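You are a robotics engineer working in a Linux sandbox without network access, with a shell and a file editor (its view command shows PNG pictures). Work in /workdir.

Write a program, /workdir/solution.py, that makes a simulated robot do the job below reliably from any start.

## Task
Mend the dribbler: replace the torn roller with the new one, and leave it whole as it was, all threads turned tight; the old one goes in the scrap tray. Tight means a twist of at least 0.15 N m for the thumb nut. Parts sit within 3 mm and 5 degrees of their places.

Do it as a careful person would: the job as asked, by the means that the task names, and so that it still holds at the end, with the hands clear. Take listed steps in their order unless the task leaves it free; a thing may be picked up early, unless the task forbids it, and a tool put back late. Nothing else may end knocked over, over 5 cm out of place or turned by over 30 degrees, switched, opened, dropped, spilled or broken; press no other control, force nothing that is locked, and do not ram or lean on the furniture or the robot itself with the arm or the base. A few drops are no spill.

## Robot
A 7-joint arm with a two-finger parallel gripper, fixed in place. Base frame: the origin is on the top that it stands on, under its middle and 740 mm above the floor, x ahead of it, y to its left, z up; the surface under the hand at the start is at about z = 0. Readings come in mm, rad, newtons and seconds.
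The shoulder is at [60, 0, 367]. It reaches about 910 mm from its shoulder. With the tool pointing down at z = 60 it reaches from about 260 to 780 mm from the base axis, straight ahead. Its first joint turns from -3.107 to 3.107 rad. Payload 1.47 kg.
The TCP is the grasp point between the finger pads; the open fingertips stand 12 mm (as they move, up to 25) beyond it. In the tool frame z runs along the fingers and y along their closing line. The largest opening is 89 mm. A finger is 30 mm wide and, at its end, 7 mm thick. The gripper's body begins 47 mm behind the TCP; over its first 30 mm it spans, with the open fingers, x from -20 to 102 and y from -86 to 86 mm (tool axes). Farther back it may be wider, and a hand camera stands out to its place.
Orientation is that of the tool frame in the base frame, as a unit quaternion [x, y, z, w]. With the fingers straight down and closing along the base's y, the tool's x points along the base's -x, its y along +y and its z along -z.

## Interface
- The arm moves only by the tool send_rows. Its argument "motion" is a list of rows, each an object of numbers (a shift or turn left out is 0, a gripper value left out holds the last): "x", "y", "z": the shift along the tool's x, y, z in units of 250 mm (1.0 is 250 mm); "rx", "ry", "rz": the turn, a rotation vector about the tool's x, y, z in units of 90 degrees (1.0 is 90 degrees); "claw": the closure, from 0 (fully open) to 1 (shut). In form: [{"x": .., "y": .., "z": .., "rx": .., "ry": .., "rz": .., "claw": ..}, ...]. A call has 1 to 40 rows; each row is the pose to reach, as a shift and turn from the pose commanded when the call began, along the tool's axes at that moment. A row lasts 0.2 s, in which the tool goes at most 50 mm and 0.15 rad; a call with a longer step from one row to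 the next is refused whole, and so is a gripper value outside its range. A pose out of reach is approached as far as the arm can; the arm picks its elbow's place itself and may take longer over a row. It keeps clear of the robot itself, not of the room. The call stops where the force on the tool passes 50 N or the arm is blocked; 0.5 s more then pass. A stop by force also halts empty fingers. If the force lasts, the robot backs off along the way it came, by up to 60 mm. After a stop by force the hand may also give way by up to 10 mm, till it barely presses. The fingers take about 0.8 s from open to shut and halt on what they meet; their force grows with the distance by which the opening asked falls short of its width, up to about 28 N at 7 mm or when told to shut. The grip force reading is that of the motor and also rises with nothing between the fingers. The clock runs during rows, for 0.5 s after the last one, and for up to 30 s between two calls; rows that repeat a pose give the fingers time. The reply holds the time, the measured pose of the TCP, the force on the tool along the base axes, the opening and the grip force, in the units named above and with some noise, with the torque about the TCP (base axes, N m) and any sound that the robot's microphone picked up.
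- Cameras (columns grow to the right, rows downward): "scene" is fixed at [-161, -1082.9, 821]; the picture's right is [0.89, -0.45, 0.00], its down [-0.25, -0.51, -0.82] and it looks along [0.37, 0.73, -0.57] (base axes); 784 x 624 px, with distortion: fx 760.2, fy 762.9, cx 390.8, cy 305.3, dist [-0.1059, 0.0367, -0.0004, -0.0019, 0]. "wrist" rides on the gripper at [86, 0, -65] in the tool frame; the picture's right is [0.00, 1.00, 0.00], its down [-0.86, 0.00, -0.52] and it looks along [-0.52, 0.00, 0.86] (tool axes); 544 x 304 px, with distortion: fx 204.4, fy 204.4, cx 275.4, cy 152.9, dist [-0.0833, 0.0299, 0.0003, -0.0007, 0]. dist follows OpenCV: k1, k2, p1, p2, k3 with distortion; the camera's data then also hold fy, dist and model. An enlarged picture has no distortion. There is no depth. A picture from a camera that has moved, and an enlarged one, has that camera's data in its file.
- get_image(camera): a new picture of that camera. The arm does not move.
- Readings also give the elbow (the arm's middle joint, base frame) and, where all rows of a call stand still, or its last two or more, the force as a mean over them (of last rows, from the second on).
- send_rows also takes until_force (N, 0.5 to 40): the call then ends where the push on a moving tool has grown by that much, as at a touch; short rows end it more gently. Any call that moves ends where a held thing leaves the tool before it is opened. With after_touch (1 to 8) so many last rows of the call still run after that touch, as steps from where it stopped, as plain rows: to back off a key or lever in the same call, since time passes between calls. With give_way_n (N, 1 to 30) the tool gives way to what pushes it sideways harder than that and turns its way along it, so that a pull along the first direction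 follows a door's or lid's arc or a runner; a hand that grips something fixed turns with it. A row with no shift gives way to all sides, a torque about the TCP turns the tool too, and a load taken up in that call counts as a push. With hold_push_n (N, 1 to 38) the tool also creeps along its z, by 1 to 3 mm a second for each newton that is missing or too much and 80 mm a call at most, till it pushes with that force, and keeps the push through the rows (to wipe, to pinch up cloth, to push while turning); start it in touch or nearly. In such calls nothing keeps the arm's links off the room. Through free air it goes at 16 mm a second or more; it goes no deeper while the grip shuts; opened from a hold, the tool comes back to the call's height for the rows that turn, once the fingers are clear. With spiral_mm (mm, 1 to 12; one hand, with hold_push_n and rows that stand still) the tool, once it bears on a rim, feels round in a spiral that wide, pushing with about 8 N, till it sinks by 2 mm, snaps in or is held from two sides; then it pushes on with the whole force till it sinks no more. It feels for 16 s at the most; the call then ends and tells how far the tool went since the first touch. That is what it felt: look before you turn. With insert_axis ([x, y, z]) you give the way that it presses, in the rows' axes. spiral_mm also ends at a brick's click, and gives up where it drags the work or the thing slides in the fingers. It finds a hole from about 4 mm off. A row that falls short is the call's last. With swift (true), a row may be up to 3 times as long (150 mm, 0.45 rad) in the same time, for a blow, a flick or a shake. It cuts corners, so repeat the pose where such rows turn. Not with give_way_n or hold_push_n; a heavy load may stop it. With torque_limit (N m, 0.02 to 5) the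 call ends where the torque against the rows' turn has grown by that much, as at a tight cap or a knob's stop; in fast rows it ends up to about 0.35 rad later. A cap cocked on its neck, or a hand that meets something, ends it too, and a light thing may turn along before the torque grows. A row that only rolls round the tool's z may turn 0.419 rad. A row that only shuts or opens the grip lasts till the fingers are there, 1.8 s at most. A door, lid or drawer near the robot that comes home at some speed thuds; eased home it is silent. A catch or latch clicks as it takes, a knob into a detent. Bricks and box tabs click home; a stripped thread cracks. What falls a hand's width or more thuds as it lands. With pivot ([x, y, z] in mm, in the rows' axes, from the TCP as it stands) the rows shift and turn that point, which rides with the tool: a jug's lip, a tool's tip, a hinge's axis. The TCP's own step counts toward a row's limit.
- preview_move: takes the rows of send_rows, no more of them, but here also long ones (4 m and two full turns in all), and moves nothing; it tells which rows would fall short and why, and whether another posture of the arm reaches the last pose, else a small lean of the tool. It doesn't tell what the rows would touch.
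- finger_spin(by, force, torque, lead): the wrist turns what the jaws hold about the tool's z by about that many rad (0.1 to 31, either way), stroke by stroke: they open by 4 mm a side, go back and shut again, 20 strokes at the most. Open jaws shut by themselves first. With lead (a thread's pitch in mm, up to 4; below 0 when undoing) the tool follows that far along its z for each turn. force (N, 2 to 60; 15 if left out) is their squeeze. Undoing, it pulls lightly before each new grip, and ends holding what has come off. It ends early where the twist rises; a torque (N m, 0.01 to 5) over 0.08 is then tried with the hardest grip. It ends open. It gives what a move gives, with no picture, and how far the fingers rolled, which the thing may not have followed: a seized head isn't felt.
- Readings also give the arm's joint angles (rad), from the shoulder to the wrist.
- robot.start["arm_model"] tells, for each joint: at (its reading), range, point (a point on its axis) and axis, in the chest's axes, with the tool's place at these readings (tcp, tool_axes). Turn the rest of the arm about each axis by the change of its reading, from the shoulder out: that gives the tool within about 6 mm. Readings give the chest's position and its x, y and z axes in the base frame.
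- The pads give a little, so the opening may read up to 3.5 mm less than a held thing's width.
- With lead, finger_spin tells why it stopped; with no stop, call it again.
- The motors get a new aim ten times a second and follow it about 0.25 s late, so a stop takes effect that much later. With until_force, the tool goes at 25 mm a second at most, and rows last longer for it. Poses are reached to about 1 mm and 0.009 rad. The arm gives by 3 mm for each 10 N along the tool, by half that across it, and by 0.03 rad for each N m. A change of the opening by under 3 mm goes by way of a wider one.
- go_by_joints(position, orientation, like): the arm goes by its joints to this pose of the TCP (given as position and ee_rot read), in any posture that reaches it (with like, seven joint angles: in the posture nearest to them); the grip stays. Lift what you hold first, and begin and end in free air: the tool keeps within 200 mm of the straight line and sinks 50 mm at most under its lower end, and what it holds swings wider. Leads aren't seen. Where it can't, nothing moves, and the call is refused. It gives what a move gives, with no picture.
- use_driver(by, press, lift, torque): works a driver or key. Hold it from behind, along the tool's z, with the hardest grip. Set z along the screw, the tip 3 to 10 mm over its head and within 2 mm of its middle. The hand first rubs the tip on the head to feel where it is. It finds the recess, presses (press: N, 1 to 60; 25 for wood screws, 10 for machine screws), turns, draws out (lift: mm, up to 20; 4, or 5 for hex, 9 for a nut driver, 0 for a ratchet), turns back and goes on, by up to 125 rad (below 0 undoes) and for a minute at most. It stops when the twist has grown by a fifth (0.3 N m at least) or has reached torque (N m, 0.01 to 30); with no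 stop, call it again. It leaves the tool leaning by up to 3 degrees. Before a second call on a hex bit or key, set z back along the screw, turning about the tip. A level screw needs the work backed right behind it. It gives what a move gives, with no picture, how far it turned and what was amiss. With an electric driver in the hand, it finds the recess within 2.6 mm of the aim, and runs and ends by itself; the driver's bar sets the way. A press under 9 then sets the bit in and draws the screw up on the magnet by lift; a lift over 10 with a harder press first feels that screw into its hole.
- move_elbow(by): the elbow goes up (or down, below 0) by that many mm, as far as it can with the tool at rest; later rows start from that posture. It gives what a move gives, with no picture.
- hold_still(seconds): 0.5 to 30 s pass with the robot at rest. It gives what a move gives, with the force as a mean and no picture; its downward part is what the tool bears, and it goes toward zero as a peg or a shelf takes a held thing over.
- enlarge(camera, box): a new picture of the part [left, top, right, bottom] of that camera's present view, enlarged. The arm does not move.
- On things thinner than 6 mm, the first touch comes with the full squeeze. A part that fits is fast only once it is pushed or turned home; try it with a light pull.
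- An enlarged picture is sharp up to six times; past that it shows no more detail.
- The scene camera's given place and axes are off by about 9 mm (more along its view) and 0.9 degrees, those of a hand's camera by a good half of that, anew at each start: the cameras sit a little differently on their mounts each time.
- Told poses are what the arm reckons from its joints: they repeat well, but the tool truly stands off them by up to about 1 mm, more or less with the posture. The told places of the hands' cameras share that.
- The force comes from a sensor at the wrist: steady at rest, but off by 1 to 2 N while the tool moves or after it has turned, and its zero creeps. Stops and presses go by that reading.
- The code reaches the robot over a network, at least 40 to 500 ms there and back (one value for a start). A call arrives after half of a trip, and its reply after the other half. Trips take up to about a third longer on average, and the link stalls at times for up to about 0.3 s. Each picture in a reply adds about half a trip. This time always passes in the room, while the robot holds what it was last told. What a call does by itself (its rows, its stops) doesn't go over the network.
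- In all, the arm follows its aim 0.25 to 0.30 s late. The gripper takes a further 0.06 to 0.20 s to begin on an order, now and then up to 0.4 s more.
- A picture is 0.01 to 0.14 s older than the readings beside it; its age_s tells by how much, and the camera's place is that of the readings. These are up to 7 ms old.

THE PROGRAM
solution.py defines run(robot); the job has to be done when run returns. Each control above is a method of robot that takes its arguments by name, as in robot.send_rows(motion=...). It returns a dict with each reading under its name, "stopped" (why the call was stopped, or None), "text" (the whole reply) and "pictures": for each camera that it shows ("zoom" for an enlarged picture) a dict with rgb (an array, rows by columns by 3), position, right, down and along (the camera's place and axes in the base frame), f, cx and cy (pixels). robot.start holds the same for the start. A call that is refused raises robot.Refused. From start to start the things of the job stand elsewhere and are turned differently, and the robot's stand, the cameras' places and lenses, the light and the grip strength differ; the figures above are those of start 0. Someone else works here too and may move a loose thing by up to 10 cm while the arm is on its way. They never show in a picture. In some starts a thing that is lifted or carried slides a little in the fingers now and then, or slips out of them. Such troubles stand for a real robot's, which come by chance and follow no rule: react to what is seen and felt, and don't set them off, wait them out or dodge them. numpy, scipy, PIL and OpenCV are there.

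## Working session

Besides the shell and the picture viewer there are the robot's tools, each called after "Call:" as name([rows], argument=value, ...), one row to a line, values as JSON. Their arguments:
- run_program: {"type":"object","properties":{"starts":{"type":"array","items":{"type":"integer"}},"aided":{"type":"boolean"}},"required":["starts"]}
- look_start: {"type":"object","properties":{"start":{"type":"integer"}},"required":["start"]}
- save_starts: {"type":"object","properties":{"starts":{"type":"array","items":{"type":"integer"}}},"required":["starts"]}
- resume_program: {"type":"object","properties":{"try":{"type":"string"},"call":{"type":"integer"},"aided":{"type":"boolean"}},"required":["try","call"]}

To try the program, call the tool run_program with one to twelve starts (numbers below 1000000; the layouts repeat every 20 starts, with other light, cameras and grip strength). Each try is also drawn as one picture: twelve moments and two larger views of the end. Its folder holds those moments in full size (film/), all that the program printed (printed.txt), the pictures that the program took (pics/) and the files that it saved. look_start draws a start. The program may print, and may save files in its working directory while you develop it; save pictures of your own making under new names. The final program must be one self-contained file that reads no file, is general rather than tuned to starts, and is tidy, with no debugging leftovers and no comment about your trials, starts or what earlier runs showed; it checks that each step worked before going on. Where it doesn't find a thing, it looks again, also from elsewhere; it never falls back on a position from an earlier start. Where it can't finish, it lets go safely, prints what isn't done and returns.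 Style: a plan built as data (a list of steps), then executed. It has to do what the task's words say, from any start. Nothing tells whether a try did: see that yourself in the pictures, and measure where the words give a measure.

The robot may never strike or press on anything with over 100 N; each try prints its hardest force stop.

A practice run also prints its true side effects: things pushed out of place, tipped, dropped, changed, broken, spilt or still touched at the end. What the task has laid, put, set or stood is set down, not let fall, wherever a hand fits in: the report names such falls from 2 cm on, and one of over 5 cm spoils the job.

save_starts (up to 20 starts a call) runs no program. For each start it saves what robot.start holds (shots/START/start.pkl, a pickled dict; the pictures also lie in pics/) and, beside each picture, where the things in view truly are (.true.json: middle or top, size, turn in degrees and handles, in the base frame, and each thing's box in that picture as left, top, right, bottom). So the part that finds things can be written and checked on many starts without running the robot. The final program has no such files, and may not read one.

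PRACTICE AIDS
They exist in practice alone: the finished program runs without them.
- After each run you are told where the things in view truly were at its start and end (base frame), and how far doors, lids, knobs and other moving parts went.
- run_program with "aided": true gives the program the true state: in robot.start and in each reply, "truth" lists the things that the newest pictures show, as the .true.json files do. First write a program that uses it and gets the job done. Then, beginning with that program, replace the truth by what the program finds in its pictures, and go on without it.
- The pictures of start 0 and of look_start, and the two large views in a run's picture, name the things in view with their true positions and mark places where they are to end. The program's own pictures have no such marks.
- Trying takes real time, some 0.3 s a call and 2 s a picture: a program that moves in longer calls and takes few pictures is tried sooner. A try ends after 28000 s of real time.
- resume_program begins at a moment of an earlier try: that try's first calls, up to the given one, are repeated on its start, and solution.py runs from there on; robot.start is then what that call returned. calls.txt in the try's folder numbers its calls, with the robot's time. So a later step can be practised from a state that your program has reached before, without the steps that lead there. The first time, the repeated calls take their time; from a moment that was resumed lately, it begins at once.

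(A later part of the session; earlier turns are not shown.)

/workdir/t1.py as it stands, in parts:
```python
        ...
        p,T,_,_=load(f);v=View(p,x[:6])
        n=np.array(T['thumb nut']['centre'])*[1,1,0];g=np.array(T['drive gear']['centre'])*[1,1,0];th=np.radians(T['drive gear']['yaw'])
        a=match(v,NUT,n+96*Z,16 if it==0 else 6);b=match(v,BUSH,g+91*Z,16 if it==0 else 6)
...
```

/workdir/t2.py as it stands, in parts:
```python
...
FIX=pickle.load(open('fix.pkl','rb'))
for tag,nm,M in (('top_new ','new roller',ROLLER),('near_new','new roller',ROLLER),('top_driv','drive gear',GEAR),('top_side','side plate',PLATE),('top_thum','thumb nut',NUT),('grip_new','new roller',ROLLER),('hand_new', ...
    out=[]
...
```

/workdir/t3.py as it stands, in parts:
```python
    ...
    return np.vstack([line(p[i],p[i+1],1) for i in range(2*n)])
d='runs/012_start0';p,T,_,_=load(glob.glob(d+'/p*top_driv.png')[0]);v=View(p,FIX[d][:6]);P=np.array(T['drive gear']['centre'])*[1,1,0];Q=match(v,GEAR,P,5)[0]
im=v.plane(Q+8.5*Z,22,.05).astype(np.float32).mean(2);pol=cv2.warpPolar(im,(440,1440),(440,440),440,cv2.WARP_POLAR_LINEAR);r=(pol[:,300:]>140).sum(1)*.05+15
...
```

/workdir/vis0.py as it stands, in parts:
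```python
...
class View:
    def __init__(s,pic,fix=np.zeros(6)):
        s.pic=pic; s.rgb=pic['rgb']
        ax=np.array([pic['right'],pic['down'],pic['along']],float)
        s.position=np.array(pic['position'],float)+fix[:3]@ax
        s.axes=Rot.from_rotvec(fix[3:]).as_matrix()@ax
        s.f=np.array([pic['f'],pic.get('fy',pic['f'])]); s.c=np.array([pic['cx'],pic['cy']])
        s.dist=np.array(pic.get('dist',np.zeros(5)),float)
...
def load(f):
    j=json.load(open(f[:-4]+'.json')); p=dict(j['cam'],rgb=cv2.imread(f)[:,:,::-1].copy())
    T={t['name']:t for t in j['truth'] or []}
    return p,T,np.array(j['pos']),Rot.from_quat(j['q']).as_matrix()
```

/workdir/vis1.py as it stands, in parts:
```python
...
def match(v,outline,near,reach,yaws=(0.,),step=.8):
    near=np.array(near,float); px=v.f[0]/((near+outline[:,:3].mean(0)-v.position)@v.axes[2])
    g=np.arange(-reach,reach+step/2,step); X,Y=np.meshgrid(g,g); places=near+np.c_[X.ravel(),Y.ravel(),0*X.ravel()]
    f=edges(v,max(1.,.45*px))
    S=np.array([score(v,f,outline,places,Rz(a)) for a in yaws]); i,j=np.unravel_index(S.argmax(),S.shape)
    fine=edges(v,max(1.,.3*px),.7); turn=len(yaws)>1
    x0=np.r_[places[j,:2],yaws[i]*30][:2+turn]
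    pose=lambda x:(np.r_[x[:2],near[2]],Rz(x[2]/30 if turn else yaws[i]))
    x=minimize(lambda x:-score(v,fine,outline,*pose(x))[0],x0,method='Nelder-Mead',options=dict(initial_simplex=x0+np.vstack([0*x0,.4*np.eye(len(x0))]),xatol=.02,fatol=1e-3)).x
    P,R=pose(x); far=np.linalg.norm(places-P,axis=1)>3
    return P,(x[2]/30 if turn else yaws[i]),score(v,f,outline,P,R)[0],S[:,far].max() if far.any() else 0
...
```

View /tmp/m1.png

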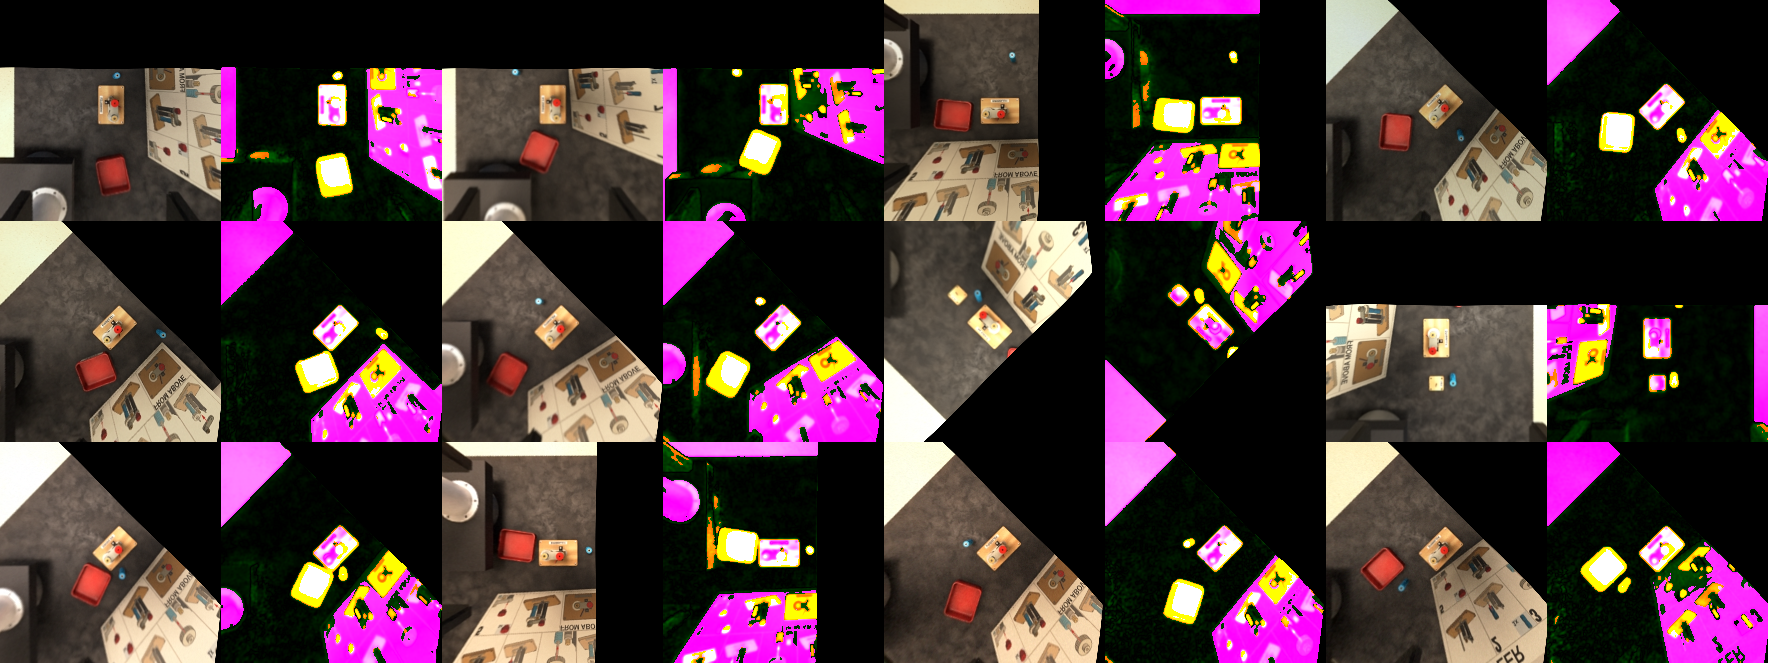

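```bash
cd /workdir; cat runs/012_*/printed.txt | grep -o "stopped[^\[]*" | sed -E 's/[0-9]+/N/g' | sort | uniq -c | sort -rn | head; grep -h "hold_push" runs/012_*/printed.txt | head -3 | cut -c1-400; cat > sol_vision.py <<'E'
"""Mend the dribbler: take it apart, scrap the torn roller, fit the new one, build it up again.

Lengths are in mm and angles in rad, in the base frame. A part's place is the foot of its bore.
"""
from collections import namedtuple
from dataclasses import dataclass

import cv2
import numpy as np
from scipy import ndimage
from scipy.optimize import least_squares, minimize
from scipy.spatial.transform import Rotation

UP = np.array([0.0, 0.0, 1.0])
FLAT = np.array([1.0, 1.0, 0.0])

Pose = namedtuple("Pose", "place yaw")
Sighting = namedtuple("Sighting", "place yaw score")


class Failure(Exception):
    """A step did not work."""


# ---------------------------------------------------------------- geometry

def wrap(angle):
    return (angle + np.pi) % (2 * np.pi) - np.pi


def heading(yaw):
    return np.array([np.cos(yaw), np.sin(yaw), 0.0])


def bearing(vector):
    return np.arctan2(vector[1], vector[0])


def apart(a, b):
    """Distance over the table."""
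    return np.linalg.norm((a - b) * FLAT, axis=-1)


def turned(yaw):
    return Rotation.from_rotvec(yaw * UP).as_matrix()


def tool_axes(yaw, lean=0.0):
    """Fingers down with the camera's side toward yaw; lean tips them toward that side."""
    return turned(yaw) @ np.diag([1.0, -1.0, -1.0]) @ Rotation.from_rotvec([0, lean, 0]).as_matrix()


def grid(centre, reach, step):
    """A level square of points around the centre."""
    ticks = np.arange(-(reach // step), reach // step + 1) * step
    x, y = np.meshgrid(ticks, ticks, indexing="ij")
    return centre + np.stack([x, y, 0 * x], axis=-1)


# An outline is a list of points on a thing's edges, each with the edge's direction.

def arc(radius, z, count, x=0.0, span=2 * np.pi):
    a = (np.arange(count) + 0.5 - count / 2) * span / count
    return np.c_[x + radius * np.cos(a), radius * np.sin(a), z + 0 * a, -np.sin(a), np.cos(a), 0 * a]


def line(start, end, count=16):
    start, way = np.array(start, float), np.subtract(end, start)
    along = (np.arange(count)[:, None] + 0.5) / count
    return np.c_[start + along * way, np.tile(way / np.linalg.norm(way), (count, 1))]


def rectangle(half_x, half_y, z, corner, x=0.0):
    a, b = half_x - corner, half_y - corner
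    return np.vstack([line([x - a, s * half_y, z], [x + a, s * half_y, z]) for s in (1, -1)]
                     + [line([x + s * half_x, -b, z], [x + s * half_x, b, z]) for s in (1, -1)])


# ---------------------------------------------------------------- the things of the job

@dataclass(frozen=True, eq=False)
class Part:
    name: str
    outline: np.ndarray
    colour: str
    width: float
    height: float
    hang: float             # the TCP's height over the part's foot in a grip
    seat: tuple             # its place on the dribbler: along from the shaft, and height
    length: float = 0.0     # from bore to bore, if it has two
    grip_at: float = 0.0    # the grip's distance from the first bore


STUD = 48.0                 # from the shaft to the stud
PIN_TOP = 104.0             # height of the shaft and the stud
PITCH = 0.8
THREAD = 5.0                # the nut's way down the stud
BUSH = np.vstack([arc(10, 15, 32), arc(7.3, 15, 24), arc(3.2, 15, 24)])
ROLLER_END = np.vstack([arc(10, 54, 32), arc(5.7, 56, 24), arc(3.15, 56, 24)])

NUT = Part("thumb nut", np.vstack([arc(11.7, 16, 48), arc(2.75, 16, 24)]),
           "red", width=24, height=16, hang=29.5, seat=(STUD, 96))
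PLATE = Part("side plate", np.vstack([BUSH, arc(2.8, 5, 24, STUD), arc(12.5, 5, 20, STUD, np.pi),
                                      line([12, 12.5, 5], [STUD, 12.5, 5]),
                                      line([12, -12.5, 5], [STUD, -12.5, 5])]),
             "pale", width=25, height=15, hang=25.5, seat=(0, 91), length=STUD, grip_at=18)
GEAR = Part("drive gear", np.vstack([arc(18.9, 8.5, 40), arc(7.5, 13, 20), arc(3.2, 13, 24)]),
            "pale", width=37, height=13, hang=25.5, seat=(0, 77))
TORN = Part("torn roller", ROLLER_END, "pale", width=20, height=56, hang=59, seat=(0, 21))
NEW = Part("new roller", ROLLER_END, "blue", width=20, height=56, hang=59, seat=(0, 21))

BOARD_HALF, BOARD_TOP = (75, 50), 11.5
BOARD = rectangle(*BOARD_HALF, BOARD_TOP, 6, x=25 - STUD)    # around the stud's foot
TRAY_HALF, TRAY_FLOOR, TRAY_RIM = (66, 56), 4.0, 30.0
TRAY = rectangle(*TRAY_HALF, TRAY_RIM, 16)


# ---------------------------------------------------------------- pictures

class View:
    """A picture with its camera. The correction shifts and turns the camera in its own axes."""

    def __init__(self, picture, correction=np.zeros(6)):
        axes = np.array([picture["right"], picture["down"], picture["along"]], float)
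        self.picture = picture
        self.position = np.array(picture["position"], float) + correction[:3] @ axes
        self.axes = Rotation.from_rotvec(correction[3:]).as_matrix() @ axes
        self.focal = np.array([picture["f"], picture.get("fy", picture["f"])])
        self.centre = np.array([picture["cx"], picture["cy"]])
        self.distortion = picture.get("dist", np.zeros(5))
        self.size = np.array(picture["rgb"].shape[1::-1])

    def project(self, points):
        local = (points - self.position) @ self.axes.T
        depth = np.maximum(local[..., 2], 1e-3)
        x, y = np.clip(local[..., 0] / depth, -3, 3), np.clip(local[..., 1] / depth, -3, 3)
        k1, k2, p1, p2, k3 = self.distortion
        r = x * x + y * y
        k = 1 + r * (k1 + r * (k2 + r * k3))
        bent = [x * k + 2 * p1 * x * y + p2 * (r + 2 * x * x), y * k + p1 * (r + 2 * y * y) + 2 * p2 * x * y]
        return np.stack(bent, axis=-1) * self.focal + self.centre

    def scale(self, point):
        """Pixels per mm at a point."""
        return self.focal[0] / max((point - self.position) @ self.axes[2], 50.0)

    def shows(self, points):
        pixels = self.project(points)
        return np.all((pixels > 1) & (pixels < self.size - 2), axis=-1)

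    def sample(self, image, points):
        """The image's values where a two-dimensional array of points appears."""
        pixels = self.project(points).astype(np.float32)
        return cv2.remap(image.astype(np.float32, copy=False), pixels[..., 0], pixels[..., 1], cv2.INTER_LINEAR)

    def coloured(self, colour):
        """Mask of a colour, judged against the dark grey table that fills the picture's darker part."""
        rgb = cv2.GaussianBlur(self.picture["rgb"].astype(np.float32), (0, 0), 0.8) + 5
        level = rgb.max(axis=2)
        table = np.median(rgb[level <= np.percentile(level, 45)], axis=0)
        r, g, b = np.moveaxis(rgb * table.mean() / table, 2, 0)
        return {"red": (r - g > 0.2 * r + 8) & (g - b < 0.45 * (r - g)),
                "blue": b - r > 0.3 * b + 8,
                "pale": level > 1.2 * table.max()}[colour]

    def edges(self, blur, power=1.0):
        """Edge directions as doubled angles; with power 1 all clear edges count alike."""
        image = cv2.GaussianBlur(np.sqrt(self.picture["rgb"].astype(np.float32) + 8), (0, 0), max(blur, 1.0))
        gx, gy = cv2.Sobel(image, -1, 1, 0), cv2.Sobel(image, -1, 0, 1)
        energy = (gx * gx + gy * gy).sum(axis=2)
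        doubled = np.dstack([(gx * gx - gy * gy).sum(axis=2), (2 * gx * gy).sum(axis=2)])
        return (doubled / ((energy + 9 * np.median(energy) + 1e-4) ** power)[..., None]).astype(np.float32)

    def agreement(self, edges, outline, places, axes):
        """How well the outline lies on the picture's edges at each of the places."""
        points, ways = outline[:, :3] @ axes.T, outline[:, 3:] @ axes.T
        scores = []
        for batch in np.array_split(places, len(places) // 4000 + 1):
            spots = batch[:, None] + points
            way = self.project(spots + 0.1 * ways) - self.project(spots)
            angle = 2 * np.arctan2(way[..., 1], way[..., 0])
            found = self.sample(edges, spots)
            scores.append(-(found[..., 0] * np.cos(angle) + found[..., 1] * np.sin(angle)).mean(axis=1))
        return np.concatenate(scores)

    def guesses(self, outline, places, yaws, blur, count):
        """The best few poses of an outline that lie well apart."""
        if not len(places):
            return []
        edges = self.edges(blur)
        scores = np.array([self.agreement(edges, outline, places, turned(yaw)) for yaw in yaws])
        best, found = scores.max(axis=0), []
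        while len(found) < count and best.max() > 0:
            i = best.argmax()
            found.append(Sighting(places[i], yaws[scores[:, i].argmax()], best[i]))
            best[apart(places, places[i]) < 20] = 0
        return found

    def match(self, outline, near, reach, yaws=(0.0,), step=0.8):
        """The outline's best pose within reach of a place, at that place's height."""
        blur = 0.55 * step * self.scale(near + outline[:, :3].mean(axis=0))
        first = self.guesses(outline, grid(near, reach, step).reshape(-1, 3), yaws, blur, 1)
        if not first:
            return Sighting(near, yaws[0], 0.0)
        sharp = self.edges(blur * 2 / 3, 0.7)

        def pose(x):
            return first[0].place + [x[0], x[1], 0], first[0].yaw + (x[2] / 30 if len(x) > 2 else 0)

        def misfit(x):
            place, yaw = pose(x)
            return -self.agreement(sharp, outline, place[None], turned(yaw))[0]

        place, yaw = pose(descend(misfit, 2 if len(yaws) == 1 else 3, step / 2))
        return Sighting(place, yaw, self.agreement(self.edges(blur), outline, place[None], turned(yaw))[0])

    def spot(self, outline, colour, height, centre, reach, step, yaws=(0.0,), count=1):
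        """Guesses for a thing that shows a colour at a height over its place."""
        places = grid(centre, reach, step)
        mask = ndimage.binary_dilation(self.coloured(colour), iterations=2)
        places = places[self.sample(mask, places + height * UP) > 0.5]
        return self.guesses(outline, places, yaws, 0.5 * step * self.scale(centre), count)


def descend(cost, count, step):
    """The nearest minimum of a cost of some numbers, starting from zero."""
    simplex = np.vstack([np.zeros(count), step * np.eye(count)])
    return minimize(cost, simplex[0], method="Nelder-Mead",
                    options=dict(initial_simplex=simplex, xatol=0.02, fatol=1e-3)).x
E
cat > t6.py <<'E'
from sol_vision import *
from vis0 import load
import pickle,json,glob,time
def tru(s):
    T={}
    for f in glob.glob(f'shots/{s}/**/*.true.json',recursive=True):
        j=json.load(open(f));j=j if isinstance(j,list) else j.get('things',j)
        for t in j: T[t['name']]=t
    return T
c=lambda t:np.array(t.get('centre') or t['top'])
for s in range(20):
    st=pickle.load(open(f'shots/{s}/start.pkl','rb'));T=tru(s);o=[];t0=time.time()
    for cam in ('scene','wrist'):
        v=View(st['pictures'][cam])
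        G=v.spot(BOARD,'red',108,np.array([60.,0,0]),750,5,np.radians(np.arange(0,360,6)),3)
        o.append(' '.join(f"{g.score:.2f}/{apart(g.place,c(T['thumb nut'])):.0f}/{np.degrees(wrap(g.yaw-np.radians(T['drive gear']['yaw']))):.0f}" for g in G[:2]))
    print(s,' | '.join(o),round(time.time()-t0,1))
E
python3 t6.py
```

```text
     91 stopped in row N: the force on the tool changed by as much as was asked; the commanded pose now lies on the row's line, as far along as the tool got
     10 stopped in row N: the torque grew by the amount asked; the commanded pose is now the measured one 
      5 stopped: the twist at the wrist rose to the torque asked for
      4 stopped in row N: it sank and bears again, or is held from two sides; the commanded pose is now the measured one
      1 stopped in row N: the arm was blocked (arm near the robot's body); the commanded pose is now the measured one
go [ 220.5 -325.4  127.4] {'hold_push_n': 8, 'spiral_mm': 4} t225.8 p[220.0, -323.7, 102.3] yaw-90.0 tl[-0.3 -0.3] F[-0.73, 1.78, 3.03] T[-0.03, 0.0, 0.0] w37.2 g27.6 the tool went since the first touch: [0.0, 0.8, -23.5] | stopped in row 3: it sank and bears again, or is held from two sides; the commanded pose is now the measured one
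go [ 230.  -425.8  161.8] {'hold_push_n': 8, 'spiral_mm': 4} t255.8 p[230.0, -423.8, 82.3] yaw-89.8 tl[ 0.6 -1.4] F[0.21, 0.62, 0.69] T[0.02, -0.01, 0.0] w20.2 g27.5 the tool went since the first touch: [0.1, 1.0, -47.8]
go [ 398.3 -159.   129.4] {'hold_push_n': 8, 'spiral_mm': 4} t222.7 p[397.7, -157.3, 115.8] yaw-45.2 tl[-0.1  0. ] F[0.32, 0.2, 6.15] T[-0.03, 0.07, -0.01] w24.8 g27.9 the tool went since the first touch: [-0.2, 1.7, -13.2] | stopped in row 3: it sank and bears again, or is held from two sides; the commanded pose is now the measured one
0 0.65/10/0 0.42/24/0 | 0.75/9/0 0.37/189/-180 0.5
1 0.85/10/-3 0.77/171/-21 | 0.89/6/-3 0.46/41/177 0.6
2 0.83/5/0 0.69/216/24 | 0.67/6/0 0.50/15/-6 0.8
3 0.81/244/-39 0.78/14/-3 | 0.86/6/3 0.30/242/-99 0.6
4 0.88/2/0 0.60/160/0 | 0.62/7/0 0.42/385/174 0.6
5 0.75/6/3 0.50/228/-27 | 0.62/287/-21 0.46/249/-39 0.7
6 0.79/27/-3 0.76/234/-15 | 0.43/131/165 0.40/243/9 0.7
7 0.71/218/-3 0.70/15/3 | 0.78/8/-3 0.55/237/3 0.7
8 0.77/22/0 0.61/194/12 | 0.37/389/126 0.35/323/0 0.6
9 0.83/21/3 0.48/217/-15 | 0.80/9/3 0.64/271/-21 0.8
10 0.71/6/0 0.65/186/18 | 0.41/138/12 0.32/111/-90 0.5
11 0.77/16/-3 0.69/198/-3 | 0.80/6/-3 0.59/215/177 0.8
12 0.76/233/15 0.65/0/-3 | 0.83/0/3 0.39/159/-93 0.5
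13 0.74/36/3 0.55/65/-177 | 0.73/10/3 0.58/203/177 0.8
14 0.79/5/0 0.47/15/-6 | 0.83/2/0 0.47/20/-6 0.6
15 0.75/5/-3 0.67/201/-39 | 0.78/8/-3 0.62/205/-39 0.8
16 0.70/37/-3 0.62/76/177 | 0.90/13/3 0.62/191/27 0.8
17 0.73/252/-3 0.71/24/-3 | 0.79/8/3 0.48/27/3 0.8
18 0.76/21/3 0.43/204/-105 | 0.82/8/3 0.52/14/-9 0.5
19 0.77/4/3 0.63/191/-39 | 0.80/8/-3 0.69/51/-177 0.8
```

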